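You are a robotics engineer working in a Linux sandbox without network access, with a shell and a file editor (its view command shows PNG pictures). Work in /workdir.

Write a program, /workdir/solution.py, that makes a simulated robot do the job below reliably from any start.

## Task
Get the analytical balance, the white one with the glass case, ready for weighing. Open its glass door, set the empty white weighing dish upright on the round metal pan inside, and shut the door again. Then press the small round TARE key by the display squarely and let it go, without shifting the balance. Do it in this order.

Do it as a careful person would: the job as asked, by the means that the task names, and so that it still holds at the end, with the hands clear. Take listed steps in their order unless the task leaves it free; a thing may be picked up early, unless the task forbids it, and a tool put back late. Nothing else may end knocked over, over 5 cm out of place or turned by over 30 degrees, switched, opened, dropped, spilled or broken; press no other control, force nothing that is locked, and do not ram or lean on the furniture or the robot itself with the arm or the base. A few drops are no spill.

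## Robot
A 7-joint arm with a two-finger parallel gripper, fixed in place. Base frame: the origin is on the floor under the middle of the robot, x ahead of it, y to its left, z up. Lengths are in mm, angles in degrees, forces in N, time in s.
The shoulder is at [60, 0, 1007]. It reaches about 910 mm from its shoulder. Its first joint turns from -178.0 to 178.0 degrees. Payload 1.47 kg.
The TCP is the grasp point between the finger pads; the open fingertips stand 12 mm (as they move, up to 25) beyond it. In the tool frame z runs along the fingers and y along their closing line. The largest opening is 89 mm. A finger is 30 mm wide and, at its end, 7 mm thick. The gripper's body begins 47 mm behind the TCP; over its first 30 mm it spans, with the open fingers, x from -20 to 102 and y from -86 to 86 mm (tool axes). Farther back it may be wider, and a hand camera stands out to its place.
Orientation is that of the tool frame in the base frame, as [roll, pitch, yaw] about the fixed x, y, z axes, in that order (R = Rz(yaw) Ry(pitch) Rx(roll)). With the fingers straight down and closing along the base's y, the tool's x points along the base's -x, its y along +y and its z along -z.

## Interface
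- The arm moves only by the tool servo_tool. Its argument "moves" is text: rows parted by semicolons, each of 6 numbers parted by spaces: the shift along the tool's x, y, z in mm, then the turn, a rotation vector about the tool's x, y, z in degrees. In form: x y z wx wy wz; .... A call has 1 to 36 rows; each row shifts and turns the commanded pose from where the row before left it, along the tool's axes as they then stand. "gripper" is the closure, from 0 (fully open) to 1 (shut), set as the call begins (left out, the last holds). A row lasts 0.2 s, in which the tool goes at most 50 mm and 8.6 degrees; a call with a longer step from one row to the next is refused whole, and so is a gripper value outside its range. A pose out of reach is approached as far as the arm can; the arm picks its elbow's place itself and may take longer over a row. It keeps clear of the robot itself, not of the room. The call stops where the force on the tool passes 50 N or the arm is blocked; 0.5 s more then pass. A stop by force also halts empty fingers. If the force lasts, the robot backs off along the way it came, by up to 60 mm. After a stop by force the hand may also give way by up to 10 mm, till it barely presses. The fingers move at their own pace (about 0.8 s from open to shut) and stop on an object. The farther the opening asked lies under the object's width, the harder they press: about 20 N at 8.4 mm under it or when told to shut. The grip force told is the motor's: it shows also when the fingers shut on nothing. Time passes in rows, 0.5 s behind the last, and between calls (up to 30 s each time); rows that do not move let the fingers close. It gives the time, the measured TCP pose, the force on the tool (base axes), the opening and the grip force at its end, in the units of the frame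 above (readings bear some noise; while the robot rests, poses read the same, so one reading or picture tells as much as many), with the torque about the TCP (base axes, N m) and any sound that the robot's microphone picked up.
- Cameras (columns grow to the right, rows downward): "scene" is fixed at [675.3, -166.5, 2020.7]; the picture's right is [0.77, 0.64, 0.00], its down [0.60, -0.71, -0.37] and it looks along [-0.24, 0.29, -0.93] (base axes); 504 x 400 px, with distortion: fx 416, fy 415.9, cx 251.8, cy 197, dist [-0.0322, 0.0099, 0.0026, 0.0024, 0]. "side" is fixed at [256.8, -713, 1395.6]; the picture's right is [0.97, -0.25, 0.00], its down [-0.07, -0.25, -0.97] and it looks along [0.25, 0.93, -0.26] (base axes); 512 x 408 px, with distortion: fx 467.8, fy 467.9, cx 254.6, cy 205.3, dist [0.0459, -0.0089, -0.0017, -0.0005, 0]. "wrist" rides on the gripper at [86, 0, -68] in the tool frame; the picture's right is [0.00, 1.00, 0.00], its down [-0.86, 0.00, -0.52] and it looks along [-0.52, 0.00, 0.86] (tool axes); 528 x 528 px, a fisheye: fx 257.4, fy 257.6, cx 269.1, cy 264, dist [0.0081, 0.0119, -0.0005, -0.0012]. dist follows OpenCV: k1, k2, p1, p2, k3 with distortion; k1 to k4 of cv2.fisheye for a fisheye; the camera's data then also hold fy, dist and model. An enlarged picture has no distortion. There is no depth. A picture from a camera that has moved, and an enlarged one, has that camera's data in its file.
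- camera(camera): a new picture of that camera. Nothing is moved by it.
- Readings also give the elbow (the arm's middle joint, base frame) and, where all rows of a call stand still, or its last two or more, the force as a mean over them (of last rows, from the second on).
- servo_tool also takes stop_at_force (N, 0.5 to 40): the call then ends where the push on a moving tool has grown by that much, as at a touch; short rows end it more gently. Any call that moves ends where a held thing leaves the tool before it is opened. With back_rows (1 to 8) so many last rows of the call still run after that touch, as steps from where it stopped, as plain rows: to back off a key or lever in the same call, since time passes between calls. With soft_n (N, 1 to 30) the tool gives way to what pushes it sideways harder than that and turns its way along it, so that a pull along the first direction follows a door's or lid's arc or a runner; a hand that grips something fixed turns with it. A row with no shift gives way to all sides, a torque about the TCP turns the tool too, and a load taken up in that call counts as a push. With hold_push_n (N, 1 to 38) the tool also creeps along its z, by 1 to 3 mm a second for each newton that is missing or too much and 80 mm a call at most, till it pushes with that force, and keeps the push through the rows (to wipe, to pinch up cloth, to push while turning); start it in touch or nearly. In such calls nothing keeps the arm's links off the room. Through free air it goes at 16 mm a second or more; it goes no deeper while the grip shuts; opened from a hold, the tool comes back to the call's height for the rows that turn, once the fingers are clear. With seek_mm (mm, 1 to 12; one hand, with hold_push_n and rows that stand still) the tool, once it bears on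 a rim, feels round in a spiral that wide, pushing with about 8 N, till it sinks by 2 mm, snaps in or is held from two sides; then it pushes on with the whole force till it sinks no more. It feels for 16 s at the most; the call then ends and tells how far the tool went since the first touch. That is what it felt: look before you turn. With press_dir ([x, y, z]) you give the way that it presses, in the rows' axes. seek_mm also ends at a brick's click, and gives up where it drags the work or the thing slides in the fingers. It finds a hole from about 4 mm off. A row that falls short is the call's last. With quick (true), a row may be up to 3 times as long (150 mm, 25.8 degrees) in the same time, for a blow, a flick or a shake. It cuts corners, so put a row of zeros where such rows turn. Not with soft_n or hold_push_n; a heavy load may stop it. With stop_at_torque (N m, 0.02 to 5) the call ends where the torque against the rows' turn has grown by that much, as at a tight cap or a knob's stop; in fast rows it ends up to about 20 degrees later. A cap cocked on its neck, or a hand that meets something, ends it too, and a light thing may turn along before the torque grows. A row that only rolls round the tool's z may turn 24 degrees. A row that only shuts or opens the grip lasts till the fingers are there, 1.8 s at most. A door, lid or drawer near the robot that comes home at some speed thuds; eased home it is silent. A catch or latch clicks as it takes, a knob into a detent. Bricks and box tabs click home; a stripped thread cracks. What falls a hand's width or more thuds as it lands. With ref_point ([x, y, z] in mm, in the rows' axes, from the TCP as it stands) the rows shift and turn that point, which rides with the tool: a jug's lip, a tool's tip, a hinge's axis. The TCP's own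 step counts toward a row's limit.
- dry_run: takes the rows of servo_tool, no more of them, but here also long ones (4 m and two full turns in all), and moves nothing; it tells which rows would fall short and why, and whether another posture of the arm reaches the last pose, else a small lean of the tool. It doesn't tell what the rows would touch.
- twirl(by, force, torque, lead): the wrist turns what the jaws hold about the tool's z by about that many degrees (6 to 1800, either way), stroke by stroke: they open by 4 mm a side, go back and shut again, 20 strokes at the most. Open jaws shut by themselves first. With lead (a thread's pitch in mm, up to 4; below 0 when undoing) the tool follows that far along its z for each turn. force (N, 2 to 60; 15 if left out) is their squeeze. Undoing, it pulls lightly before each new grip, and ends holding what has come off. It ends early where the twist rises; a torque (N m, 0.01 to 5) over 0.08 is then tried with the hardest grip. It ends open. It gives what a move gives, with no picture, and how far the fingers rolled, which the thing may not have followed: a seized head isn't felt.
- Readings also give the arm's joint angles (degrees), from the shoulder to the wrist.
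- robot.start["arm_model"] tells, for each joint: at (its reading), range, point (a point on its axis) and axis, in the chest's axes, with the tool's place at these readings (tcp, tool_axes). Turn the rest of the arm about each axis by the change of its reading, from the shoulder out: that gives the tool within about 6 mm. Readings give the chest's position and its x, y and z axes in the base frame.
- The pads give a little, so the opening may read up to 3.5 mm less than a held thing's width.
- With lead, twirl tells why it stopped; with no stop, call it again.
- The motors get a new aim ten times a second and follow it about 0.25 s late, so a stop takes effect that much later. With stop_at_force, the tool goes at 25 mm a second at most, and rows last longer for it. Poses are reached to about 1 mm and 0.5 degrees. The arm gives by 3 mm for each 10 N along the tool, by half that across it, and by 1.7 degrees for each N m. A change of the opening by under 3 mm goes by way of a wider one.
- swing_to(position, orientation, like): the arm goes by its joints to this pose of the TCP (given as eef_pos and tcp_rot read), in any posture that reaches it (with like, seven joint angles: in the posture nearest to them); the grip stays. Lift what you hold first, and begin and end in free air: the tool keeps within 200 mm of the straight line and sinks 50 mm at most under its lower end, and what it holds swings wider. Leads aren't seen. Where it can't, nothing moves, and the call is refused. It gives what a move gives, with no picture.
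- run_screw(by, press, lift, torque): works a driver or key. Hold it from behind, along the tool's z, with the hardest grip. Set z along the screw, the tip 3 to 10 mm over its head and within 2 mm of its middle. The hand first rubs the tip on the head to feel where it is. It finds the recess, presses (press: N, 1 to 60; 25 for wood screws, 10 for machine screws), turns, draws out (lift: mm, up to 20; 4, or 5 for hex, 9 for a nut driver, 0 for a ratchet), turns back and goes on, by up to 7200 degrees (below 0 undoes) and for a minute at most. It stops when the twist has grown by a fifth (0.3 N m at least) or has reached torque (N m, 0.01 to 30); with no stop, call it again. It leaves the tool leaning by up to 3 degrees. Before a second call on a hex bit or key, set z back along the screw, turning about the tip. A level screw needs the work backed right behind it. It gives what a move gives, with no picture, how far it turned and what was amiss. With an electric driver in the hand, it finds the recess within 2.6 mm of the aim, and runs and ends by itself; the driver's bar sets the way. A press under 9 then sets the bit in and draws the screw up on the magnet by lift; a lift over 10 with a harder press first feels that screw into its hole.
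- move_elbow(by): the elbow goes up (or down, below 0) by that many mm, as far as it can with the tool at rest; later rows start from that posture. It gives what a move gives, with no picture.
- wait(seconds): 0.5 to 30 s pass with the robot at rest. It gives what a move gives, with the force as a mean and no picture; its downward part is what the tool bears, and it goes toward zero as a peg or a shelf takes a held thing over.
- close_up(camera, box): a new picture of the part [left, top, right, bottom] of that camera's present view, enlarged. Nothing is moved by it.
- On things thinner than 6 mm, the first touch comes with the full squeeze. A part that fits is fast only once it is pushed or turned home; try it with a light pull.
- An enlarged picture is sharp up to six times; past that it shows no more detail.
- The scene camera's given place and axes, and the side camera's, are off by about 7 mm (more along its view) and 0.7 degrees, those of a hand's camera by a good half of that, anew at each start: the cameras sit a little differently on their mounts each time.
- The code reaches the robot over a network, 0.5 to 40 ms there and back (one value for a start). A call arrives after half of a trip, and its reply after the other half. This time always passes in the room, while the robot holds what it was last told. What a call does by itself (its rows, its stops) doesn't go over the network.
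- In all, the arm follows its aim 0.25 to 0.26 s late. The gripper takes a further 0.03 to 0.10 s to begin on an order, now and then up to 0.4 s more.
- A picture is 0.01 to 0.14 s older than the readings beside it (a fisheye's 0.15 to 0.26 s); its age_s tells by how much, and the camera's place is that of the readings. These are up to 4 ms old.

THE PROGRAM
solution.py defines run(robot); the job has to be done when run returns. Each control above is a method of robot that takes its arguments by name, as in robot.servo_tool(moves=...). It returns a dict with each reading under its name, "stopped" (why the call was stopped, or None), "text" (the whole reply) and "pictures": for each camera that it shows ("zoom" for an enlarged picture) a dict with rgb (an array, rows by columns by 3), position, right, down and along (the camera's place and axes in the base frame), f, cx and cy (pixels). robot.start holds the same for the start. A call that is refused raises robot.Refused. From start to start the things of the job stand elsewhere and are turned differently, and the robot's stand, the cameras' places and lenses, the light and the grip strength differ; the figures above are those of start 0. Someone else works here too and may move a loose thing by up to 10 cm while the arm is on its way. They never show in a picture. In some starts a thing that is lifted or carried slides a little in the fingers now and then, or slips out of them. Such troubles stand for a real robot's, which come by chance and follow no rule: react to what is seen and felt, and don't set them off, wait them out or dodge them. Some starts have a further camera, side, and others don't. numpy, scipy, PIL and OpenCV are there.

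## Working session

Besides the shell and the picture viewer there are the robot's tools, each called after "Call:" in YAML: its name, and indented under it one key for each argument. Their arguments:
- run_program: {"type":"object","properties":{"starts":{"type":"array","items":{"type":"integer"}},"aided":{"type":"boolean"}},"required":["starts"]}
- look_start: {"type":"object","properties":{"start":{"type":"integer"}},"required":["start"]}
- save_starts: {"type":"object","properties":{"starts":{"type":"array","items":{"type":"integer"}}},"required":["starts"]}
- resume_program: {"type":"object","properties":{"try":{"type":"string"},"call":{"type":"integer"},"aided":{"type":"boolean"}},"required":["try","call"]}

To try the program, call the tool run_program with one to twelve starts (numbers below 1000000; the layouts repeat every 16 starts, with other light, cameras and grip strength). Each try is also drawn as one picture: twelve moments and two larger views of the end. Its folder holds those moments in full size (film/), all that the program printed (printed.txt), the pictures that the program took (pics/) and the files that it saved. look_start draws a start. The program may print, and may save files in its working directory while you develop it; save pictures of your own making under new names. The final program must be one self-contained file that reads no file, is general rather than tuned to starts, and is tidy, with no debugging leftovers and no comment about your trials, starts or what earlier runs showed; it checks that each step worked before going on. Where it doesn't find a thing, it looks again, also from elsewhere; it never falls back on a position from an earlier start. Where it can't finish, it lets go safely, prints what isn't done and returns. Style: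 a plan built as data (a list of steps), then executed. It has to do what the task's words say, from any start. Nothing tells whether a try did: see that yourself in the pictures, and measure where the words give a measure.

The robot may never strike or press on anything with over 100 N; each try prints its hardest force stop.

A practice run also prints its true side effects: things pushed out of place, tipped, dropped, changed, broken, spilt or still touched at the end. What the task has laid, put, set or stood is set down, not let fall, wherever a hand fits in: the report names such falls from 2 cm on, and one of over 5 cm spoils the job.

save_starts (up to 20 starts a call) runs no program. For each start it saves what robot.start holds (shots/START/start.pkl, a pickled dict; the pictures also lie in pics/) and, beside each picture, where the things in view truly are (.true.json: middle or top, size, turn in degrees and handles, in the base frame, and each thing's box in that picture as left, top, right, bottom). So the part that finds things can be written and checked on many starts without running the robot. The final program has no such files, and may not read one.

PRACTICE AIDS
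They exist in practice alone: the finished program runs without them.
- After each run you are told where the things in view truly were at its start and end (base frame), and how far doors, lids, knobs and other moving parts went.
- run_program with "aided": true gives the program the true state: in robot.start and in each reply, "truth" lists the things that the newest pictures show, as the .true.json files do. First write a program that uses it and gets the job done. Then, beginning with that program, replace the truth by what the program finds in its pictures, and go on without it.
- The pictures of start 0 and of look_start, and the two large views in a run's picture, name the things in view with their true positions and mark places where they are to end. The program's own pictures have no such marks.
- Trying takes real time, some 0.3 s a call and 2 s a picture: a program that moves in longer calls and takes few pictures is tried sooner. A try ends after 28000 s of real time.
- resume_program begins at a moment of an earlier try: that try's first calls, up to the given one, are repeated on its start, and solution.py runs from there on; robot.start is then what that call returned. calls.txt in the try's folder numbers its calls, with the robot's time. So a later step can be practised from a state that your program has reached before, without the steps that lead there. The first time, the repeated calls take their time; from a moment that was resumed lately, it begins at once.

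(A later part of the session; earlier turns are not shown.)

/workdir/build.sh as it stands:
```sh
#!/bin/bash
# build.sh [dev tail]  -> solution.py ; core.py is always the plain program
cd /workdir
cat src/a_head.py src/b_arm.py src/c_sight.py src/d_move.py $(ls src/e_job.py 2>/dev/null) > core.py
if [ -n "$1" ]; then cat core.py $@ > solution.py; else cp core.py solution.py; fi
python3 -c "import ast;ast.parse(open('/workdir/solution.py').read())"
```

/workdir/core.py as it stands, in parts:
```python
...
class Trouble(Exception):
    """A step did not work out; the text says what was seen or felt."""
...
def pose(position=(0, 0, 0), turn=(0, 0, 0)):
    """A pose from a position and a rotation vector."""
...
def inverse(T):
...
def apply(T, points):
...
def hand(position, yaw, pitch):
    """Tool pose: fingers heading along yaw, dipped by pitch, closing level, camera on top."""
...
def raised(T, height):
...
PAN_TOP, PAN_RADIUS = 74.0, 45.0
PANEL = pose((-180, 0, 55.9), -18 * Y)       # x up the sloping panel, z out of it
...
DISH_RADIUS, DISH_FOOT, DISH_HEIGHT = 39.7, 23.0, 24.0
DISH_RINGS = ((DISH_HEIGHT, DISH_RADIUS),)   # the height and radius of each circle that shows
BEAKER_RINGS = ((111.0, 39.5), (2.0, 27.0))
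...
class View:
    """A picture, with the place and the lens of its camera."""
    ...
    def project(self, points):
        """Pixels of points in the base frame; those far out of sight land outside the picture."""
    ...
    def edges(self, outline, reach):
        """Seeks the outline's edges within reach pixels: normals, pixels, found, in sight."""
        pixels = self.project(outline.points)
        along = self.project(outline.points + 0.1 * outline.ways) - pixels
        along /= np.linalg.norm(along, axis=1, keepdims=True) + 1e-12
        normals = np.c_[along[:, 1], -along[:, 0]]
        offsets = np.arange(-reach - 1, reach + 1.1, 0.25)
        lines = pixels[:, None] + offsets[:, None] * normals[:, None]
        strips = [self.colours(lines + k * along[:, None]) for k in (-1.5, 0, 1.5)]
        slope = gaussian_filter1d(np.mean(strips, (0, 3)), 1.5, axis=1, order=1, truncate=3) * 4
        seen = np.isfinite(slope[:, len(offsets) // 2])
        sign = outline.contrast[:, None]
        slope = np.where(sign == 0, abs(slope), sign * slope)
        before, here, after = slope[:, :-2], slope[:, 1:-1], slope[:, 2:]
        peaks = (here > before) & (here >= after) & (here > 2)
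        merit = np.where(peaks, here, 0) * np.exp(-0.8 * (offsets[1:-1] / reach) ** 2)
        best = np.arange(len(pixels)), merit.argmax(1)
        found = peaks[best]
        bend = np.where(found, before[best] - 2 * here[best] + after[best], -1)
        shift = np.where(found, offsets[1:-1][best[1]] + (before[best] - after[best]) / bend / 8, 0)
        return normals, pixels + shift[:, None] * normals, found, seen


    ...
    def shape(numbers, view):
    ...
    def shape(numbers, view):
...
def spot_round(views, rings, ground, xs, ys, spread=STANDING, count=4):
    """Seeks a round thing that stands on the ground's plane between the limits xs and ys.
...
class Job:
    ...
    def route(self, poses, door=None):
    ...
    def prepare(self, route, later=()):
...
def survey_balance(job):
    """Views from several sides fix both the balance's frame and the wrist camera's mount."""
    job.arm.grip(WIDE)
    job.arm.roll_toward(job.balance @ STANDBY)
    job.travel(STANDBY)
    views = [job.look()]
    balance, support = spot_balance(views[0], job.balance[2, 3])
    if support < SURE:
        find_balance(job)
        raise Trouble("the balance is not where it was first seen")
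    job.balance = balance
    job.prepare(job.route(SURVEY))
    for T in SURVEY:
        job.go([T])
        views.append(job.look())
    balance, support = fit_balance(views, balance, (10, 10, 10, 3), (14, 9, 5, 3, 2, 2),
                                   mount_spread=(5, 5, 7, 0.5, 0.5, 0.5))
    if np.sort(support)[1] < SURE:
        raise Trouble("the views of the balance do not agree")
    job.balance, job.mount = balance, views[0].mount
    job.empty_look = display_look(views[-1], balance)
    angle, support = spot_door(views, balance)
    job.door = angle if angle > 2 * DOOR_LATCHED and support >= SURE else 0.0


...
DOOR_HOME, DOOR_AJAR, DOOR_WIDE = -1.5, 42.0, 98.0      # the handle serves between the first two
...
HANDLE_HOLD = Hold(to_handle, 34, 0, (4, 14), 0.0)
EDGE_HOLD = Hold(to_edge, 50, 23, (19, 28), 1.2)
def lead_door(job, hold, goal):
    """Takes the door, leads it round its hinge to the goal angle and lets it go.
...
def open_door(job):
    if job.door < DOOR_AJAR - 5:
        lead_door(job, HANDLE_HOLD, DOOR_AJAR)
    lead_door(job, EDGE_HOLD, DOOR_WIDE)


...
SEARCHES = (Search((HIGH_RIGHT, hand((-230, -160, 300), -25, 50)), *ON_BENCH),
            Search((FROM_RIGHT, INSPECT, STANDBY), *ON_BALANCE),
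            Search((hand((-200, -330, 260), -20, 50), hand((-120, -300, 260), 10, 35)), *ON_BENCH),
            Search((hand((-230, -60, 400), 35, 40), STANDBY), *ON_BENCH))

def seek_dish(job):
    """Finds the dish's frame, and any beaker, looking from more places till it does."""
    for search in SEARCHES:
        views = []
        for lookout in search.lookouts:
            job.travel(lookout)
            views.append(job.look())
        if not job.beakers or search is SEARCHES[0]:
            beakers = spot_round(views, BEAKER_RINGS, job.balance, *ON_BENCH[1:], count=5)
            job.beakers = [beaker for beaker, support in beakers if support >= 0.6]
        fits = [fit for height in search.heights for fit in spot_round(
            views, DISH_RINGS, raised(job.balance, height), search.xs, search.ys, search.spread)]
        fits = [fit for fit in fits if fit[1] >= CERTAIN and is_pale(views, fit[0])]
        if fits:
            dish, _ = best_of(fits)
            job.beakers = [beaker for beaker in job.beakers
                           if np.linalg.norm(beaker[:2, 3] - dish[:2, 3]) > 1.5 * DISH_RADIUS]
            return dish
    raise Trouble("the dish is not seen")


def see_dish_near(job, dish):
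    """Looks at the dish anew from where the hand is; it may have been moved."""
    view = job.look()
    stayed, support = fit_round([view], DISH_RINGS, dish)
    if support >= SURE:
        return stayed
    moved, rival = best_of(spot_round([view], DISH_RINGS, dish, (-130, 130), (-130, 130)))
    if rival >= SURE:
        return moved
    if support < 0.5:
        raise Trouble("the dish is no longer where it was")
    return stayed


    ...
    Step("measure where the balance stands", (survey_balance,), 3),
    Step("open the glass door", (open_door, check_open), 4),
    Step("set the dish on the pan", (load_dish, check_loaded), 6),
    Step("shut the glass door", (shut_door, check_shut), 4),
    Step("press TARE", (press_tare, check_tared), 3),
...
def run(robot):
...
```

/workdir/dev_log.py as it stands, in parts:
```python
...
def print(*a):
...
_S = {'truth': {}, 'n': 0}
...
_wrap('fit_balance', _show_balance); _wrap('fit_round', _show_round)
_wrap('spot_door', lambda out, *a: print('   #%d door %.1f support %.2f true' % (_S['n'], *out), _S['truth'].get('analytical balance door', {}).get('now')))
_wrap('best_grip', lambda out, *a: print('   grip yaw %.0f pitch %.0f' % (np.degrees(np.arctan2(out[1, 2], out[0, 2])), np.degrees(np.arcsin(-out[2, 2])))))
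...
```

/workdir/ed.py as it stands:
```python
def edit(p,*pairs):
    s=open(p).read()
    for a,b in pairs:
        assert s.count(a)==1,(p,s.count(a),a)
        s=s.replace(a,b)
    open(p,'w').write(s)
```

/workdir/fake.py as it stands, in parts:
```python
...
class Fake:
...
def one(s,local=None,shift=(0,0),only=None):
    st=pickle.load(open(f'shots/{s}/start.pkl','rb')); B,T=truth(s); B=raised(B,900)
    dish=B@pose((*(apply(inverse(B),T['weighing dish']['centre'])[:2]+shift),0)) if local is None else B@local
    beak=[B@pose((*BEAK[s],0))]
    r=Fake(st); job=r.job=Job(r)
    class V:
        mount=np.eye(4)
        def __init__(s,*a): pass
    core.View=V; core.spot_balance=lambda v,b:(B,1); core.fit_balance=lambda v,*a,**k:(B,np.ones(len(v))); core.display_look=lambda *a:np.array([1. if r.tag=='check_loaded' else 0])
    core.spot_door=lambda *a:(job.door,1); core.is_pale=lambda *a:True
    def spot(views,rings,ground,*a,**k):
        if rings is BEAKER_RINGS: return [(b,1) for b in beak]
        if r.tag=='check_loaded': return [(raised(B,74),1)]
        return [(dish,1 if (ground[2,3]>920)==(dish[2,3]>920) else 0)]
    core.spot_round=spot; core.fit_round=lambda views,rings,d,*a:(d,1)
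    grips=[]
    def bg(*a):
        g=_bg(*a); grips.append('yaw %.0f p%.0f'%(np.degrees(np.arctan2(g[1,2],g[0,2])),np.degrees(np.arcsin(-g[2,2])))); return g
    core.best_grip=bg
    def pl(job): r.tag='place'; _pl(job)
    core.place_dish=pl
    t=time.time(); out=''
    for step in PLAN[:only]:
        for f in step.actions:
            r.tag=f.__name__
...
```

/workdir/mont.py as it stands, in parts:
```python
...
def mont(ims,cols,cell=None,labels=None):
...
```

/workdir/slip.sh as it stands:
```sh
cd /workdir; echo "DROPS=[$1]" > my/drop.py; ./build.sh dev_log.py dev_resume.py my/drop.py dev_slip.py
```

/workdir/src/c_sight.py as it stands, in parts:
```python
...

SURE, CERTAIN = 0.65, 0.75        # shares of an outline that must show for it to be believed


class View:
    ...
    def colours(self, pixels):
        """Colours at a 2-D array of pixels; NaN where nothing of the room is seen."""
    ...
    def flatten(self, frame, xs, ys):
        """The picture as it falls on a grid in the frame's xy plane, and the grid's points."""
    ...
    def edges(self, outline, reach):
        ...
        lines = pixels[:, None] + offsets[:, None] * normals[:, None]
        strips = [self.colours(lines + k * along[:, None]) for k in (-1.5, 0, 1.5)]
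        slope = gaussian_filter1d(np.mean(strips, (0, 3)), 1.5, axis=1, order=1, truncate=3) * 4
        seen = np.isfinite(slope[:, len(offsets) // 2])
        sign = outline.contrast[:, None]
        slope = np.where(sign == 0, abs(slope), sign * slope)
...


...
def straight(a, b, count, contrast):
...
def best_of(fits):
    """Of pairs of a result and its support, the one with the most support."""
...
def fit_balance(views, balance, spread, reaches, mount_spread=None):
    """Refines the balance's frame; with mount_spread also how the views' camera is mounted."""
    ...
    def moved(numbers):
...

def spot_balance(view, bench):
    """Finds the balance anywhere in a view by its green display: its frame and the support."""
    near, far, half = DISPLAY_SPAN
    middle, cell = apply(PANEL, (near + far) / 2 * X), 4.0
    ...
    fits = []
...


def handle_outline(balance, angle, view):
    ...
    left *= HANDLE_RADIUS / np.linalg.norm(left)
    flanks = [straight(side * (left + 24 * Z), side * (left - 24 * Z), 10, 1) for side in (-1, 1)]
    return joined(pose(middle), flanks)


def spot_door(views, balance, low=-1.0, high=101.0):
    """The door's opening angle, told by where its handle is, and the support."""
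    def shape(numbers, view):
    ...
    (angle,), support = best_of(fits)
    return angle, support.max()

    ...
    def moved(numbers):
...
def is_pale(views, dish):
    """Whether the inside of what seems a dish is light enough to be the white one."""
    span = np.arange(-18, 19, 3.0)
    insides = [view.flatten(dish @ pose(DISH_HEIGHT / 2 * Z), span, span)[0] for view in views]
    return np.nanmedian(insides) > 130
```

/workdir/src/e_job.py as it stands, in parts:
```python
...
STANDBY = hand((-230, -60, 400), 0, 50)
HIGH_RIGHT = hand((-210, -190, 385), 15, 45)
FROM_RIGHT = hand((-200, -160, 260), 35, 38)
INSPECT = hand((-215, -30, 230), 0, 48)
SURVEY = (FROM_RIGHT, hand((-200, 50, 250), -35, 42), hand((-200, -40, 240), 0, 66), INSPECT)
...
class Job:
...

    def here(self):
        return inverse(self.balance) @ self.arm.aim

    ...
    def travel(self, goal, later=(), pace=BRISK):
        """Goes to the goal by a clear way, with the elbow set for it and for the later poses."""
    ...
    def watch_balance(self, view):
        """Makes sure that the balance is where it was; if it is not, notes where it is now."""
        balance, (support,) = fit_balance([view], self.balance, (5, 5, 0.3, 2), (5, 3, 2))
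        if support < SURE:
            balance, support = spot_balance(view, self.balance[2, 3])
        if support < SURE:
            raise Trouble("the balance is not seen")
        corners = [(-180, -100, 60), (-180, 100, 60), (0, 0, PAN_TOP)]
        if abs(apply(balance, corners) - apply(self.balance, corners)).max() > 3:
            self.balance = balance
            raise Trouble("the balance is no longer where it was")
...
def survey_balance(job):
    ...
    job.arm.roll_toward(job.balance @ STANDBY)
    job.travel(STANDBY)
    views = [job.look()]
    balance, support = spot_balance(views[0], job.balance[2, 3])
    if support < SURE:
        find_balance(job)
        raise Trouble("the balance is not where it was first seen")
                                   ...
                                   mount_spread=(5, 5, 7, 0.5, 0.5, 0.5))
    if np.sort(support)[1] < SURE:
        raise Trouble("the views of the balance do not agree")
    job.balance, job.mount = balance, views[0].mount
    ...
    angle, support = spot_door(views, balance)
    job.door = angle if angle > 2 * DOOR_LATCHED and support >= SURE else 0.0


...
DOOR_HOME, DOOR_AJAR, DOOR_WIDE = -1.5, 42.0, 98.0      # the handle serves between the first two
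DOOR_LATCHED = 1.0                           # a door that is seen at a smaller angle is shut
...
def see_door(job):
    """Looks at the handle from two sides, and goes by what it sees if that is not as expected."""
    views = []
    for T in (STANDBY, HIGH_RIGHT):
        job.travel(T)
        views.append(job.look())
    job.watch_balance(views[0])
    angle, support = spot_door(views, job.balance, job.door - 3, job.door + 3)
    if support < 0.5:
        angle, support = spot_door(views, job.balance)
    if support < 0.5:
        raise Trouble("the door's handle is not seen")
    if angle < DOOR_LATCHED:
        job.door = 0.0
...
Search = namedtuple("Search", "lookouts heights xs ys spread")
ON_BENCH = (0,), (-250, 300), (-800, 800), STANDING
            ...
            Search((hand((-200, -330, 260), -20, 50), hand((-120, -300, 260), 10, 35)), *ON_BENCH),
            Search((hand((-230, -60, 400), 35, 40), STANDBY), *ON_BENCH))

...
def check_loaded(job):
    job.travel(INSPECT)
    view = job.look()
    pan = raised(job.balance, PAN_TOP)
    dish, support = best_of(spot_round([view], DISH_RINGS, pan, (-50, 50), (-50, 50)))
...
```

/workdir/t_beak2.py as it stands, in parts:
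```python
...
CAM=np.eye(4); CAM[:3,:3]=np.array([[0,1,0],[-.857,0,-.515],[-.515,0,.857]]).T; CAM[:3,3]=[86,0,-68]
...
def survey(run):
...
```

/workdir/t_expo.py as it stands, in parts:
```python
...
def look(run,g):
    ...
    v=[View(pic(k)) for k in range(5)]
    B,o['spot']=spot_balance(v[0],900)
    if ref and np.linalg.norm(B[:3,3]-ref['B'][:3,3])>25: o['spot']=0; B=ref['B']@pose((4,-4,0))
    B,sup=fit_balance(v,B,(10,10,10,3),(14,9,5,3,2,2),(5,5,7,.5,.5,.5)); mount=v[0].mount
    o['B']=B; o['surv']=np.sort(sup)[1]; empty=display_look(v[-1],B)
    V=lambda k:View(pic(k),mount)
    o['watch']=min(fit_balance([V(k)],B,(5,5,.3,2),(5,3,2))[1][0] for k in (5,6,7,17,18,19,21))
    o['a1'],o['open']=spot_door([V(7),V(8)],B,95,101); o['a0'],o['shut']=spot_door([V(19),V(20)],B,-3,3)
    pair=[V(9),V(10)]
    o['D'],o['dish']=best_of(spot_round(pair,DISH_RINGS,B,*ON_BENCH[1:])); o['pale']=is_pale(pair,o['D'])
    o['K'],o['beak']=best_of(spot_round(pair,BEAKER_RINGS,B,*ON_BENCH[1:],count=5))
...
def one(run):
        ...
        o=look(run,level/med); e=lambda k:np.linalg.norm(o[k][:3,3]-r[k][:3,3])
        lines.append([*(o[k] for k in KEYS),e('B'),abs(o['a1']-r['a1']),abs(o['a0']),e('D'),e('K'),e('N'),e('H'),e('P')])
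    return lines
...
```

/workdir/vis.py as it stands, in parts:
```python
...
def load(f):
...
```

View /workdir/my/m.png

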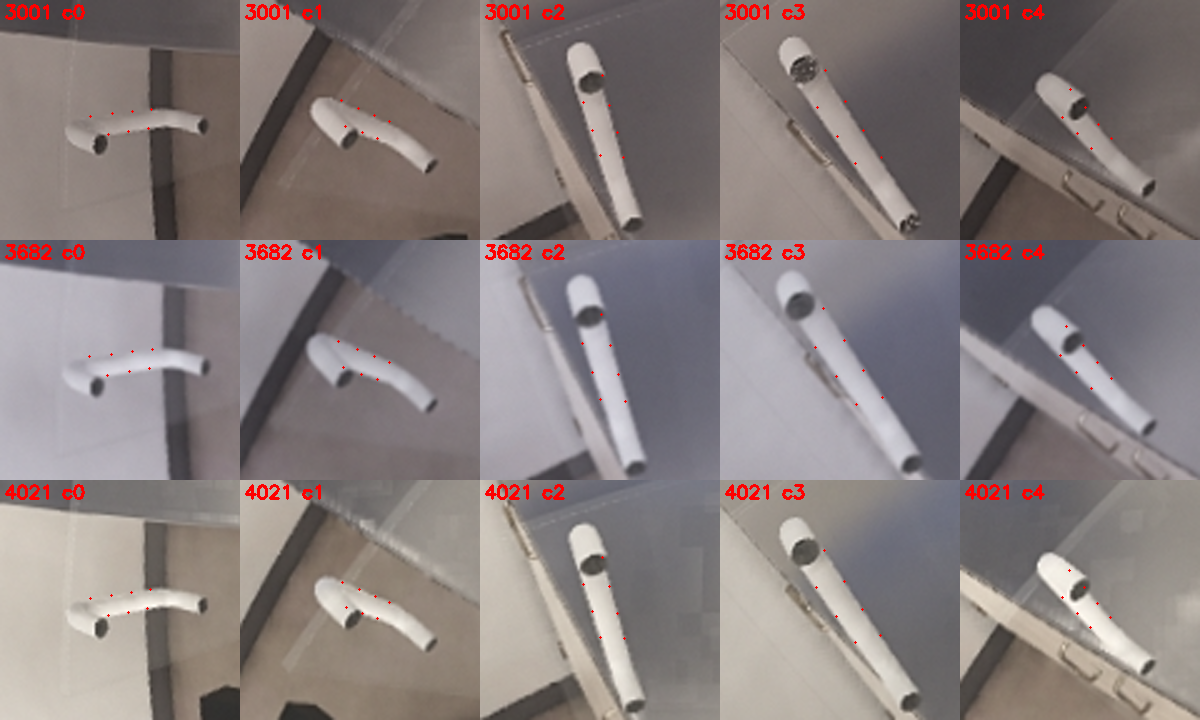

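```bash
cd /workdir && python3 - <<'EOF'
from ed import edit
edit('src/c_sight.py',
('''SURE, CERTAIN = 0.65, 0.75        # shares of an outline that must show for it to be believed
''','''LIKELY, SURE, CERTAIN = 0.5, 0.65, 0.75      # shares of an outline that the picture bears out
GLARE = 249                                  # no edge can show where a picture is brighter
'''),
('''        strips = [self.colours(lines + k * along[:, None]) for k in (-1.5, 0, 1.5)]
        slope = gaussian_filter1d(np.mean(strips, (0, 3)), 1.5, axis=1, order=1, truncate=3) * 4
        seen = np.isfinite(slope[:, len(offsets) // 2])
''','''        grey = np.mean([self.colours(lines + k * along[:, None]) for k in (-1.5, 0, 1.5)], (0, 3))
        slope = gaussian_filter1d(grey, 1.5, axis=1, order=1, truncate=3) * 4
        seen = grey[:, abs(offsets) <= 1.25].min(1) < GLARE
'''),
('''def spot_balance(view, bench):
    """Finds the balance anywhere in a view by its green display: its frame and the support."""
''','''def spot_balance(view, bench):
    """Finds the balance anywhere in a view by its green display: its frame and the support."""
'''),
('''straight(side * (left + 24 * Z), side * (left - 24 * Z), 10, 1)''','''straight(side * (left + 24 * Z), side * (left - 24 * Z), 10, 0)'''),
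('''    """The door's opening angle, told by where its handle is, and the support."""''','''    """The door's opening angle, told by where its handle is, and the support in each view."""'''),
('''    return angle, support.max()''','''    return angle, support'''),
('''    """Whether the inside of what seems a dish is light enough to be the white one."""
    span = np.arange(-18, 19, 3.0)
    insides = [view.flatten(dish @ pose(DISH_HEIGHT / 2 * Z), span, span)[0] for view in views]
    return np.nanmedian(insides) > 130
''','''    """Whether the inside of what seems a dish is light enough to be the white one."""
    span = np.arange(-18, 19, 3.0)
    insides = [view.flatten(dish @ pose(DISH_HEIGHT / 2 * Z), span, span)[0] for view in views]
    return np.nanmedian(insides) > 0.58 * np.nanpercentile([view.rgb for view in views], 95)
'''))
edit('src/e_job.py',
('''HIGH_RIGHT = hand((-210, -190, 385), 15, 45)
FROM_RIGHT = hand((-200, -160, 260), 35, 38)
''','''HIGH_RIGHT, FROM_RIGHT = hand((-210, -190, 385), 15, 45), hand((-200, -160, 260), 35, 38)
HIGH_LEFT, TO_LEFT = hand((-250, 0, 400), 30, 50), hand((-270, -30, 300), 40, 35)
'''),
('''    def here(self):
''','''    def look_from(self, T):
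        self.travel(T)
        return self.look()

    def here(self):
'''),
('''        """Makes sure that the balance is where it was; if it is not, notes where it is now."""
        balance, (support,) = fit_balance([view], self.balance, (5, 5, 0.3, 2), (5, 3, 2))
        if support < SURE:
            balance, support = spot_balance(view, self.balance[2, 3])
        if support < SURE:
            raise Trouble("the balance is not seen")
        corners = [(-180, -100, 60), (-180, 100, 60), (0, 0, PAN_TOP)]
        if abs(apply(balance, corners) - apply(self.balance, corners)).max() > 3:
''','''        """Takes up the balance's new place, if the view clearly shows that it has been moved."""
        slack = 4
        balance, (support,) = fit_balance([view], self.balance, (5, 5, 0.3, 2), (5, 3, 2))
        if support < SURE:
            slack = 15
            balance, support = spot_balance(view, self.balance[2, 3])
        corners = [(-180, -100, 60), (-180, 100, 60), (0, 0, PAN_TOP)]
        shift = abs(apply(balance, corners) - apply(self.balance, corners)).max()
        if support >= SURE and shift > slack:
'''),
('''    job.travel(STANDBY)
    views = [job.look()]
    balance, support = spot_balance(views[0], job.balance[2, 3])
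    if support < SURE:
''','''    views = [job.look_from(STANDBY)]
    near, (support,) = fit_balance(views, job.balance, (20, 20, 20, 10), (14, 9, 6, 4, 2))
    balance, support = best_of([(near, support), spot_balance(views[0], job.balance[2, 3])])
    if support < LIKELY:
'''),
('''    if np.sort(support)[1] < SURE:
''','''    if np.sort(support)[1] < LIKELY:
'''),
('''    job.door = angle if angle > 2 * DOOR_LATCHED and support >= SURE else 0.0
''','''    job.door = angle if angle > 2 * DOOR_LATCHED and np.median(support) >= SURE else 0.0
'''),
('''    job.travel(STANDBY)
    job.watch_balance(job.look())
''','''    job.watch_balance(job.look_from(STANDBY))
'''),
('''    """Looks at the handle from two sides, and goes by what it sees if that is not as expected."""
    views = []
    for T in (STANDBY, HIGH_RIGHT):
        job.travel(T)
        views.append(job.look())
    job.watch_balance(views[0])
    angle, support = spot_door(views, job.balance, job.door - 3, job.door + 3)
    if support < 0.5:
        angle, support = spot_door(views, job.balance)
    if support < 0.5:
        raise Trouble("the door's handle is not seen")
''','''    """Looks for the handle where it should be, from ever more sides, and failing that anywhere."""
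    views = [job.look_from(STANDBY)]
    job.watch_balance(views[0])
    lookouts = HIGH_RIGHT, FROM_RIGHT, TO_LEFT, HIGH_LEFT
    for T in lookouts if job.door < DOOR_AJAR else reversed(lookouts):
        views.append(job.look_from(T))
        angle, support = spot_door(views, job.balance, job.door - 3, job.door + 3)
        if np.sort(support)[-2] >= LIKELY and support.max() >= SURE:
            break
    else:
        angle, support = spot_door(views, job.balance)
        if np.sort(support)[-2] < LIKELY:
            raise Trouble("the door's handle is not seen")
'''),
('''        views = []
        for lookout in search.lookouts:
            job.travel(lookout)
            views.append(job.look())
''','''        views = [job.look_from(T) for T in search.lookouts]
'''),
('''Search((hand((-230, -60, 400), 35, 40), STANDBY), *ON_BENCH))''','''Search((HIGH_LEFT, STANDBY), *ON_BENCH))'''),
('''    if support < 0.5:
        raise Trouble("the dish is no longer''','''    if support < LIKELY:
        raise Trouble("the dish is no longer'''),
('''    job.travel(INSPECT)
    view = job.look()
''','''    view = job.look_from(INSPECT)
'''),
('''    job.travel(INSPECT)
    job.watch_balance(job.look())
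''','''    job.watch_balance(job.look_from(INSPECT))
'''))
edit('dev_log.py',("'   #%d door %.1f support %.2f true' % (_S['n'], *out)","'   #%d door %.1f support %s true' % (_S['n'], out[0], out[1].round(2).tolist())"))
edit('fake.py',("core.spot_door=lambda *a:(job.door,1)","core.spot_door=lambda v,*a:(job.door,np.ones(len(v)))"))
edit('t_expo.py',
('''    B,o['spot']=spot_balance(v[0],900)
''','''    B,o['spot']=spot_balance(v[0],900)
    if ref:
        near,(s,)=fit_balance(v[:1],ref['B']@pose((10,-9,6),1.5*Z),(20,20,20,10),(14,9,6,4,2)); B,o['spot']=best_of([(near,s),(B,o['spot'])])
'''),
('''    o['watch']=min(fit_balance([V(k)],B,(5,5,.3,2),(5,3,2))[1][0] for k in (5,6,7,17,18,19,21))
    o['a1'],o['open']=spot_door([V(7),V(8)],B,95,101); o['a0'],o['shut']=spot_door([V(19),V(20)],B,-3,3)
''','''    W=[fit_balance([V(k)],B,(5,5,.3,2),(5,3,2)) for k in (5,6,7,17,18,19,21)]; corners = [(-180, -100, 60), (-180, 100, 60), (0, 0, PAN_TOP)]
    o['watch']=min(w[1][0] for w in W); o['shift']=max([0]+[abs(apply(w[0],corners)-apply(B,corners)).max() for w in W if w[1][0]>=SURE])
    o['a1'],s=spot_door(v,B); o['open']=np.median(s); o['a0'],s=spot_door([V(19),V(20)],B,-3,3); o['shut']=s.min()
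'''),
("o['pale']=is_pale(pair,o['D'])","o['pale']=np.nanmedian([w.flatten(o['D']@pose(12*Z),np.arange(-18,19,3.),np.arange(-18,19,3.))[0] for w in pair])/np.nanpercentile([w.rgb for w in pair],95)"),
("abs(o['a1']-r['a1'])","abs(o['a1'])"),("e('P')])","e('P'),o['shift']])"),("eH eP'","eH eP shift'"))
EOF
./build.sh; export OMP_NUM_THREADS=1; time python3 t_expo.py 120,190,245,275 16
```

```text
13       spot  surv watch  open  shut  dish  pale  beak  near  hand   pan tared untar    eB eOpen eShut    eD    eK    eN    eH    eP shift
120 worst 0.88  0.90  0.75  0.45  0.45  0.74  0.80  0.61  0.62  0.50  0.90  2.33  0.25  0.06  0.59  0.33  0.14  0.73  0.50  2.80  0.17  0.99
120 3rd   0.92  0.92  0.75  0.58  0.50  0.90  0.81  0.64  0.75  0.50  0.92  5.38  0.23  0.04  0.42  0.27  0.10  0.39  0.36  1.79  0.08  0.77
120 med   0.92  0.93  0.77  0.70  0.55  1.00  0.86  0.70  0.88  0.58  0.94  7.44  0.22  0.02  0.33  0.23  0.05  0.20  0.18  1.04  0.04  0.67
190 worst 0.89  0.90  0.76  0.40  0.45  0.83  0.81  0.71  0.85  0.65  0.94  2.35  0.25  0.05  3.04  0.33  0.09  0.23  0.13  2.41  0.07  1.10
190 3rd   0.92  0.92  0.77  0.58  0.50  0.90  0.82  0.73  0.90  0.75  0.94  5.40  0.23  0.03  0.49  0.27  0.05  0.09  0.11  1.03  0.04  0.78
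190 med   0.94  0.93  0.80  0.69  0.55  1.00  0.86  0.79  0.92  0.79  0.96  7.41  0.22  0.02  0.35  0.23  0.04  0.08  0.05  0.06  0.03  0.62
245 worst 0.78  0.82  0.52  0.40  0.38  0.58  0.42  0.78  0.83  0.71  0.96  2.35  0.39  0.95  3.40  3.51   big  2.80  1.48  3.19  1.48  2.52
245 3rd   0.85  0.86  0.68  0.45  0.40  0.84  0.86  0.80  0.85  0.81  0.96  5.39  0.23  0.83  2.84  0.78  2.37  1.77  1.04  1.51  1.43  2.35
245 med   0.92  0.92  0.74  0.60  0.54  0.98  0.98  0.83  0.92  0.83  0.98  7.17  0.21  0.70  0.41  0.47  1.45  0.74  0.62  0.79  1.15  1.34
275 worst 0.69  0.74  0.35  0.00  0.00  0.65  0.55  0.62  0.71  0.42  0.95  2.36  0.28  1.80  3.74  3.28   big   big  1.60  2.62  2.36  3.03
275 3rd   0.78  0.77  0.37  0.58  0.00  0.84  0.94  0.72  0.85  0.67  0.96  4.64  0.24  1.44  1.74  3.08  2.74  4.39  1.44  2.43  2.23  2.57
275 med   0.94  0.85  0.42  0.65  0.59  0.95  1.00  0.86  0.93  0.83  1.00  6.61  0.22  0.65  0.56  0.72  1.90  2.69  1.01  1.41  1.24  2.00
real	4m6.238s
user	7m37.751s
sys	0m3.459s
```

```bash
cd /workdir && sed -i 's/side \* (left - 24 \* Z), 10, 0)/side * (left - 24 * Z), 10, 1)/' src/c_sight.py && ./build.sh && cat > t_handle4.py <<'EOF'
import glob,sys,numpy as np,vis,warnings
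warnings.simplefilter('ignore')
from core import *
from t_beak2 import survey
from multiprocessing import Pool
def one(run):
    B,mount,fs=survey(run); out=[]
    med=np.median([np.nanmedian(View(vis.load(f)).flatten(B@PANEL,np.arange(34,40.),np.arange(-50,50.))[0]) for f in fs[1:5]])
    for level in (130,190,245,275):
        def V(k):
            p=vis.load(fs[k]); p['rgb']=np.clip(p['rgb']*level/med,0,255).round(); return View(p,mount)
        a,s=spot_door([V(k) for k in (19,20)],B,-3,3); a2,s2=spot_door([V(k) for k in (19,20,1)],B,-3,3); a3,s3=spot_door([V(k) for k in range(5)],B)
        out.append([a,*s,a2,*s2,a3,*s3])
    return out
if __name__=='__main__':
    R=np.array(Pool(2).map(one,[r for r in sorted(glob.glob('runs/02[35]*')) if len(glob.glob(r+'/pics/*_wrist.png'))==24]))
    np.set_printoptions(precision=2,suppress=True,linewidth=200)
    print('a SB HR | a SB HR FR | a SB FR S1 S2 IN')
    for k in range(R.shape[1]): print(np.percentile(R[:,k],(0,20,50,100),axis=0))
EOF
export OMP_NUM_THREADS=1; python3 t_handle4.py
```

```text
multiprocessing.pool.RemoteTraceback: 
"""
Traceback (most recent call last):
  File "/workdir/t_handle4.py", line 12, in one
    a,s=spot_door([V(k) for k in (19,20)],B,-3,3); a2,s2=spot_door([V(k) for k in (19,20,1)],B,-3,3); a3,s3=spot_door([V(k) for k in range(5)],B)
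                   ~^^^
  File "/workdir/t_handle4.py", line 11, in V
    p=vis.load(fs[k]); p['rgb']=np.clip(p['rgb']*level/med,0,255).round(); return View(p,mount)
                                        ~~~~~~~~^~~~~~
OverflowError: Python integer 275 out of bounds for uint8
"""

The above exception was the direct cause of the following exception:

Traceback (most recent call last):
  File "/workdir/t_handle4.py", line 16, in <module>
    R=np.array(Pool(2).map(one,[r for r in sorted(glob.glob('runs/02[35]*')) if len(glob.glob(r+'/pics/*_wrist.png'))==24]))
               ~~~~~~~~~~~^^^^^^^^^^^^^^^^^^^^^^^^^^^^^^^^^^^^^^^^^^^^^^^^^^^^^^^^^^^^^^^^^^^^^^^^^^^^^^^^^^^^^^^^^^^^^^^^^
OverflowError: Python integer 275 out of bounds for uint8
```

```bash
cd /workdir && sed -i "s/p\['rgb'\]\*level\/med/p['rgb']*float(level\/med)/" t_handle4.py && export OMP_NUM_THREADS=1; python3 t_handle4.py
```

```text
a SB HR | a SB HR FR | a SB FR S1 S2 IN
[[ 0.05  0.25  1.   -0.18  0.2   0.55  1.    0.06  0.2   0.    0.1   0.    0.05]
 [ 0.19  0.25  1.   -0.11  0.22  0.95  1.    0.2   0.27  0.04  0.58  0.21  0.19]
 [ 0.25  0.3   1.    0.09  0.25  1.    1.    0.24  0.45  0.95  0.75  0.5   0.55]
 [ 0.45  0.65  1.    0.22  0.65  1.    1.    0.5   0.65  1.    0.8   0.9   0.83]]
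[[ 0.05  0.17  1.   -0.18  0.12  0.55  0.95  0.05  0.2   0.    0.1   0.    0.05]
 [ 0.22  0.25  1.   -0.11  0.2   0.95  1.    0.2   0.27  0.16  0.75  0.02  0.23]
 [ 0.29  0.3   1.    0.15  0.25  1.    1.    0.23  0.5   1.    0.8   0.5   0.44]
 [ 0.45  0.7   1.    0.23  0.65  1.    1.    0.49  0.7   1.    0.8   0.9   0.84]]
[[-0.54  0.    0.4  -0.18  0.    0.1   0.95  0.03  0.07  0.    0.1   0.    0.1 ]
 [ 0.16  0.    0.97 -0.14  0.    0.59  1.    0.19  0.2   0.02  0.72  0.03  0.29]
 [ 0.23  0.19  1.    0.13  0.1   0.95  1.    0.25  0.3   0.95  0.8   0.5   0.4 ]
 [ 0.54  0.54  2.    0.5   0.5   1.25  1.5   0.51  0.75  1.    0.85  0.9   0.9 ]]
[[-3.    0.    0.   -0.2   0.    0.    0.74 -0.01  0.    0.    0.28  0.    0.  ]
 [ 0.01  0.    0.54 -0.06  0.    0.54  0.95  0.15  0.    0.2   0.48  0.    0.38]
 [ 0.06  0.    0.7   0.07  0.    0.7   1.    0.28  0.12  0.79  0.75  0.38  0.6 ]
 [ 0.5   0.8   1.17  0.24  0.8   1.25  1.    0.55  0.65  1.    0.8   0.9   0.9 ]]
```

```bash
cd /workdir && python3 - <<'EOF'
from ed import edit
edit('src/c_sight.py',
('''        seen = grey[:, abs(offsets) <= 1.25].min(1) < GLARE
''',''),
('''        found = peaks[best]
''','''        found = peaks[best]
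        seen = found | (grey[:, abs(offsets) <= 1.25].min(1) < GLARE)
'''),('> 0.58 * np','> 0.6 * np'))
edit('src/e_job.py',
('''    angle, support = spot_door(views, balance)
    job.door = angle if angle > 2 * DOOR_LATCHED and np.median(support) >= SURE else 0.0
''',''),
('''        if np.sort(support)[-2] >= LIKELY and support.max() >= SURE:
''','''        if support[-1] >= SURE:
'''),
('''    job.watch_balance(job.look_from(STANDBY))
    job.prepare(job.route(way_in)''','''    job.travel(STANDBY)
    job.prepare(job.route(way_in)'''),
('(open_door, check_open), 4)','(see_door, open_door, check_open), 4)'),
('(shut_door, check_shut), 4)','(see_door, shut_door, check_shut), 4)'),
('''    if job.door < DOOR_AJAR - 5:
        lead_door(job, HANDLE_HOLD, DOOR_AJAR)
    lead_door(job, EDGE_HOLD, DOOR_WIDE)
''','''    if job.door < DOOR_AJAR - 5:
        lead_door(job, HANDLE_HOLD, DOOR_AJAR)
    lead_door(job, EDGE_HOLD, DOOR_WIDE)
'''))
EOF
./build.sh; cat > t_dish5.py <<'EOF'
import glob,sys,numpy as np,vis,warnings,cv2,mont
warnings.simplefilter('ignore')
from core import *
from t_beak2 import survey,CAM
from multiprocessing import Pool
def one(run):
    B,mount,fs=survey(run); out=[]; crops=[]
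    med=np.median([np.nanmedian(View(vis.load(f)).flatten(B@PANEL,np.arange(34,40.),np.arange(-50,50.))[0]) for f in fs[1:5]])
    A=[View(vis.load(f),mount) for f in fs]; at=lambda v,T: np.linalg.norm((inverse(B)@v.stated@inverse(CAM))[:3,3]-T[:3,3])<12
    k0=[k for k in range(len(A)-1) if at(A[k+1],SEARCHES[0].lookouts[1])][0]
    D=best_of(spot_round(A[k0:k0+2],DISH_RINGS,B,*ON_BENCH[1:]))[0]
    for level in (135,250,275):
        def V(k):
            p=vis.load(fs[k]); p['rgb']=np.clip(p['rgb']*float(level/med),0,255).round(); return View(p,mount)
        P=[V(k0),V(k0+1)]; fits=spot_round(P,DISH_RINGS,B,*ON_BENCH[1:])
        t=[s for T,s in fits if np.linalg.norm(T[:3,3]-D[:3,3])<5]; f=[s for T,s in fits if np.linalg.norm(T[:3,3]-D[:3,3])>=5 and is_pale(P,T)]
        out+=[max(t+[0]),max(f+[0])]
        if level==250:
            for v in P:
                x,y=(v.project(D[:3,3]+12*Z)+200).astype(int); crops.append(cv2.copyMakeBorder(np.nan_to_num(v.rgb)[...,::-1].astype(np.uint8),200,200,200,200,0)[y-40:y+40,x-40:x+40])
    return min(out[2],out[4]),run[-4:]+' '+' '.join('%.2f'%x for x in out),np.hstack(crops),out
if __name__=='__main__':
    R=sorted(Pool(2).map(one,sorted(glob.glob('runs/02[35]*'))),key=lambda r:r[0])
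    print('\n'.join(r[1] for r in R[:8])); print('max',np.max([r[3] for r in R],0).round(2),'min',np.min([r[3] for r in R],0).round(2))
    cv2.imwrite('my/m.png',mont.mont([r[2] for r in R[:6]],3,(400,200),[r[1][:4] for r in R]))
EOF
export OMP_NUM_THREADS=1; python3 t_dish5.py
```

```text
1120 0.90 0.00 0.00 0.56 0.00 0.60
2024 0.97 0.28 0.76 0.46 0.00 0.56
2139 0.90 0.42 0.87 0.39 0.00 0.35
2365 0.97 0.00 0.93 0.38 0.00 0.44
3230 0.73 0.00 0.00 0.48 0.00 0.39
3456 0.83 0.29 0.00 0.52 0.00 0.57
1685 0.84 0.42 0.82 0.00 0.76 0.44
1233 0.96 0.66 0.97 0.63 0.79 0.62
max [1.   0.66 1.   0.74 1.   0.73] min [0.73 0.   0.   0.   0.   0.29]
```

View /workdir/my/m.png

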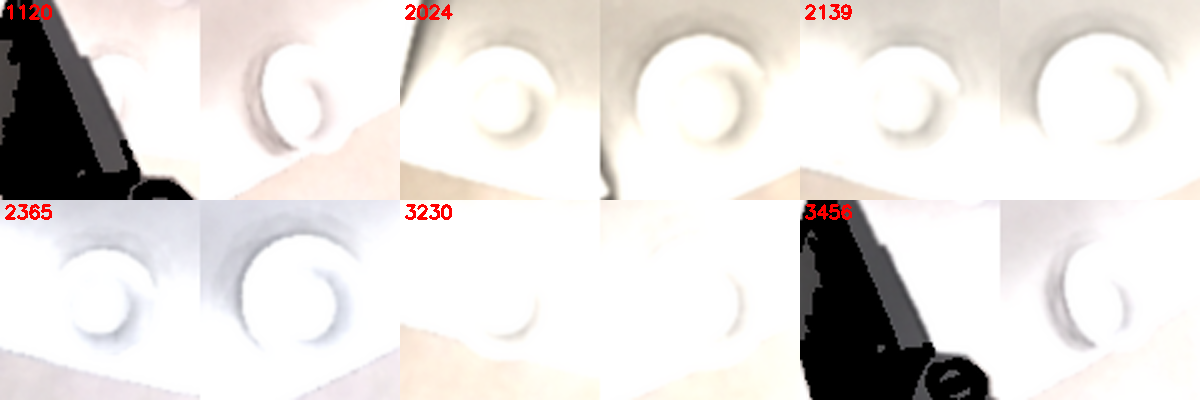

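```bash
cd /workdir && python3 - <<'EOF'
from ed import edit
s=open('src/e_job.py').read()
a=s.index('def seek_dish(job):'); b=s.index('def see_dish_near')
s=s[:a]+'''def seek_dish(job):
    """Finds the dish's frame, and any beaker, looking from more places till it is certain."""
    dish, support = None, 0.0
    for search in SEARCHES:
        views = [job.look_from(T) for T in search.lookouts]
        if not job.beakers or search is SEARCHES[0]:
            beakers = spot_round(views, BEAKER_RINGS, job.balance, *ON_BENCH[1:], count=5)
            job.beakers = [beaker for beaker, borne in beakers if borne >= 0.6]
        fits = [fit for height in search.heights for fit in spot_round(
            views, DISH_RINGS, raised(job.balance, height), search.xs, search.ys, search.spread)]
        dish, support = best_of([(dish, support), *(fit for fit in fits if is_pale(views, fit[0]))])
        if support >= CERTAIN:
            break
    if support < SURE:
        raise Trouble("the dish is not seen")
    job.beakers = [beaker for beaker in job.beakers
                   if np.linalg.norm(beaker[:2, 3] - dish[:2, 3]) > 1.5 * DISH_RADIUS]
    return dish


'''+s[b:]
open('src/e_job.py','w').write(s)
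EOF
cat > my/dev_gain.py <<'EOF'

_vi = View.__init__
def _view_init(self, picture, *a):
    _vi(self, dict(picture, rgb=np.clip(np.asarray(picture['rgb'], float) * GAIN, 0, 255).round()), *a)
View.__init__ = _view_init
EOF
echo "GAIN = 1.35" > my/gain.py; sed -i "s/_wrap('is_pale'.*//" dev_log.py; ./build.sh dev_log.py my/gain.py my/dev_gain.py; awk 'length>100' core.py
```

```text
(no output)
```

Call:
run_program:
  starts: [1120,3230,2024,2139,2365,1459]
  aided: true

```text
start 1120: the program ran to its end; ended at 65 s after 48 calls; force stops 0; side effects: none; picture: runs/028_start1120/film.png
truly, at the start (base frame, mm): analytical balance door middle [449.0, 375.0, 1118.0], turned to 0.0 degrees (shut 0.0, open 100.0); weighing dish middle [702.0, -37.0, 912.0], turned -32.0 degrees; analytical balance pan top [509.0, 438.0, 974.0], turned 45.0 degrees; analytical balance tare key middle [417.0, 276.0, 956.0], slid to -0.0 (shut 0.0, open 2.0)
truly, at the end (base frame, mm): analytical balance door middle [449.0, 375.0, 1118.0], turned to 0.0 degrees (shut 0.0, open 100.0); weighing dish middle [702.0, -37.0, 912.0], turned -32.0 degrees; analytical balance pan top [509.0, 438.0, 974.0], turned 45.0 degrees; analytical balance tare key middle [417.0, 276.0, 956.0], slid to -0.0 (shut 0.0, open 2.0)
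truly, parts that move: analytical balance door turns from 0 (shut) to 100 (open) degrees: 0 at the start, 0 to 0 on the way, 0 at the end; analytical balance tare key slides from 0 (shut) to 2 (open) mm: -0 at the start, -0 to -0 on the way, -0 at the end
Could not find the balance: no camera shows the balance's display.
Could not find the balance: no camera shows the balance's display.
Not done: find the balance; measure where the balance stands; open the glass door; set the dish on the pan; shut the glass door; press TARE; take the hand clear.
real 133 s

start 3230: the program ran to its end; ended at 457 s after 268 calls; force stops 0; side effects: none; picture: runs/028_start3230/film.png
truly, at the start (base frame, mm): analytical balance door middle [555.0, 269.0, 1118.0], turned to 0.0 degrees (shut 0.0, open 100.0); weighing dish middle [639.0, 28.0, 912.0], turned 50.0 degrees; analytical balance pan top [615.0, 332.0, 974.0], turned 45.0 degrees; analytical balance tare key middle [523.0, 170.0, 956.0], slid to -0.0 (shut 0.0, open 2.0)
truly, at the end (base frame, mm): analytical balance door middle [408.0, 275.0, 1118.0], turned to 96.5 degrees (shut 0.0, open 100.0); weighing dish middle [639.0, 28.0, 912.0], turned 50.0 degrees; analytical balance pan top [615.0, 332.0, 974.0], turned 45.0 degrees; analytical balance tare key middle [523.0, 170.0, 956.0], slid to -0.0 (shut 0.0, open 2.0); analytical balance middle [592.0, 309.0, 1092.0], turned 45.0 degrees; analytical balance weighing pan middle [615.0, 332.0, 970.0], slid to -0.0 (shut 0.0, open 1.0)
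truly, parts that move: analytical balance door turns from 0 (shut) to 100 (open) degrees: 0 at the start, 0 to 96.5 on the way, 96.5 at the end; analytical balance tare key slides from 0 (shut) to 2 (open) mm: -0 at the start, -0 to -0 on the way, -0 at the end; analytical balance weighing pan slides from 0 (shut) to 1 (open) mm: -0 at the start, -0 to -0 on the way, -0 at the end; archive drawer slides from 0 (shut) to 380 (open) mm: 0 at the start, 0 to 0 on the way, 0 at the end; storage drawer slides from 0 (shut) to 380 (open) mm: 0 at the start, 0 to 0 on the way, 0 at the end
Could not set the dish on the pan: there is no room for the hand at the dish.
Could not set the dish on the pan: there is no room for the hand at the dish.
Could not set the dish on the pan: there is no room for the hand at the dish.
Could not set the dish on the pan: there is no room for the hand at the dish.
Could not set the dish on the pan: the dish is no longer where it was.
Could not set the dish on the pan: there is no room for the hand at the dish.
Not done: set the dish on the pan; shut the glass door; press TARE; take the hand clear.
real 809 s

start 2024: the program ran to its end; ended at 271 s after 169 calls; force stops 0; side effects: none; picture: runs/028_start2024/film.png
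truly, at the start (base frame, mm): analytical balance door middle [582.0, -52.0, 1118.0], turned to 0.0 degrees (shut 0.0, open 100.0); weighing dish middle [498.0, -226.0, 912.0], turned 74.0 degrees; analytical balance pan top [670.0, -50.0, 974.0], turned 0.0 degrees; analytical balance tare key middle [490.0, -100.0, 956.0], slid to -0.0 (shut 0.0, open 2.0)
truly, at the end (base frame, mm): analytical balance door middle [582.0, -52.0, 1118.0], turned to 0.0 degrees (shut 0.0, open 100.0); weighing dish middle [673.0, -51.0, 986.0], turned 7.0 degrees; analytical balance pan top [670.0, -50.0, 974.0], turned 0.0 degrees; analytical balance tare key middle [490.0, -100.0, 956.0], slid to -0.0 (shut 0.0, open 2.0); analytical balance middle [637.0, -50.0, 1092.0], turned 0.0 degrees; analytical balance weighing pan middle [670.0, -50.0, 970.0], slid to 0.0 (shut 0.0, open 1.0)
truly, parts that move: analytical balance door turns from 0 (shut) to 100 (open) degrees: 0 at the start, 0 to 97.2 on the way, 0 at the end; analytical balance tare key slides from 0 (shut) to 2 (open) mm: -0 at the start, -0 to -0 on the way, -0 at the end; analytical balance weighing pan slides from 0 (shut) to 1 (open) mm: -0 at the start, -0 to -0 on the way, 0 at the end; archive drawer slides from 0 (shut) to 380 (open) mm: 0 at the start, 0 to 0 on the way, 0 at the end; storage drawer slides from 0 (shut) to 380 (open) mm: 0 at the start, 0 to 0 on the way, 0 at the end
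real 436 s

start 2139: the program ran to its end; ended at 274 s after 186 calls; force stops 0; side effects: none; picture: runs/028_start2139/film.png
truly, at the start (base frame, mm): analytical balance door middle [152.0, 583.0, 1118.0], turned to 0.0 degrees (shut 0.0, open 100.0); weighing dish middle [388.0, 503.0, 912.0], turned 176.0 degrees; analytical balance pan top [150.0, 670.0, 974.0], turned 90.0 degrees; analytical balance tare key middle [200.0, 490.0, 956.0], slid to -0.0 (shut 0.0, open 2.0)
truly, at the end (base frame, mm): analytical balance door middle [152.0, 583.0, 1118.0], turned to 0.0 degrees (shut 0.0, open 100.0); weighing dish middle [149.0, 672.0, 986.0], turned -172.0 degrees; analytical balance pan top [150.0, 670.0, 974.0], turned 90.0 degrees; analytical balance tare key middle [200.0, 490.0, 956.0], slid to -0.0 (shut 0.0, open 2.0); analytical balance middle [150.0, 638.0, 1092.0], turned 90.0 degrees; analytical balance weighing pan middle [150.0, 670.0, 970.0], slid to 0.0 (shut 0.0, open 1.0)
truly, parts that move: analytical balance door turns from 0 (shut) to 100 (open) degrees: 0 at the start, 0 to 97.3 on the way, 0 at the end; analytical balance tare key slides from 0 (shut) to 2 (open) mm: -0 at the start, -0 to -0 on the way, -0 at the end; analytical balance weighing pan slides from 0 (shut) to 1 (open) mm: -0 at the start, -0 to -0 on the way, 0 at the end; archive drawer slides from 0 (shut) to 380 (open) mm: 0 at the start, 0 to 0 on the way, 0 at the end; storage drawer slides from 0 (shut) to 380 (open) mm: 0 at the start, 0 to 0 on the way, 0 at the end
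real 428 s

start 2365: the program ran to its end; ended at 318 s after 210 calls; force stops 0; side effects: none; picture: runs/028_start2365/film.png
truly, at the start (base frame, mm): analytical balance door middle [202.0, 533.0, 1118.0], turned to 0.0 degrees (shut 0.0, open 100.0); weighing dish middle [463.0, 437.0, 912.0], turned -132.0 degrees; analytical balance pan top [200.0, 620.0, 974.0], turned 90.0 degrees; analytical balance tare key middle [250.0, 440.0, 956.0], slid to -0.0 (shut 0.0, open 2.0)
truly, at the end (base frame, mm): analytical balance door middle [202.0, 533.0, 1118.0], turned to 0.0 degrees (shut 0.0, open 100.0); weighing dish middle [201.0, 623.0, 986.0], turned -142.0 degrees; analytical balance pan top [200.0, 620.0, 974.0], turned 90.0 degrees; analytical balance tare key middle [250.0, 440.0, 956.0], slid to -0.0 (shut 0.0, open 2.0); analytical balance middle [200.0, 588.0, 1092.0], turned 90.0 degrees; analytical balance weighing pan middle [200.0, 620.0, 970.0], slid to 0.0 (shut 0.0, open 1.0)
truly, parts that move: analytical balance door turns from 0 (shut) to 100 (open) degrees: 0 at the start, 0 to 97.7 on the way, 0 at the end; analytical balance tare key slides from 0 (shut) to 2 (open) mm: -0 at the start, -0 to -0 on the way, -0 at the end; analytical balance weighing pan slides from 0 (shut) to 1 (open) mm: -0 at the start, -0 to -0 on the way, 0 at the end; archive drawer slides from 0 (shut) to 380 (open) mm: 0 at the start, 0 to 0 on the way, 0 at the end; storage drawer slides from 0 (shut) to 380 (open) mm: 0 at the start, 0 to 0 on the way, 0 at the end
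real 489 s

start 1459: the program ran to its end; ended at 266 s after 168 calls; force stops 0; side effects: none; picture: runs/028_start1459/film.png
truly, at the start (base frame, mm): analytical balance door middle [532.0, 98.0, 1118.0], turned to 0.0 degrees (shut 0.0, open 100.0); weighing dish middle [605.0, -67.0, 912.0], turned -94.0 degrees; analytical balance pan top [620.0, 100.0, 974.0], turned 0.0 degrees; analytical balance tare key middle [440.0, 50.0, 956.0], slid to -0.0 (shut 0.0, open 2.0)
truly, at the end (base frame, mm): analytical balance door middle [532.0, 98.0, 1118.0], turned to 0.0 degrees (shut 0.0, open 100.0); weighing dish middle [624.0, 100.0, 986.0], turned -163.0 degrees; analytical balance pan top [620.0, 100.0, 974.0], turned 0.0 degrees; analytical balance tare key middle [440.0, 50.0, 956.0], slid to -0.0 (shut 0.0, open 2.0); analytical balance middle [588.0, 100.0, 1092.0], turned 0.0 degrees; analytical balance weighing pan middle [620.0, 100.0, 970.0], slid to 0.0 (shut 0.0, open 1.0)
truly, parts that move: analytical balance door turns from 0 (shut) to 100 (open) degrees: 0 at the start, 0 to 96.2 on the way, 0 at the end; analytical balance tare key slides from 0 (shut) to 2 (open) mm: -0 at the start, -0 to -0 on the way, -0 at the end; analytical balance weighing pan slides from 0 (shut) to 1 (open) mm: -0 at the start, -0 to -0 on the way, 0 at the end; archive drawer slides from 0 (shut) to 380 (open) mm: 0 at the start, 0 to 0 on the way, 0 at the end
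real 426 s
```

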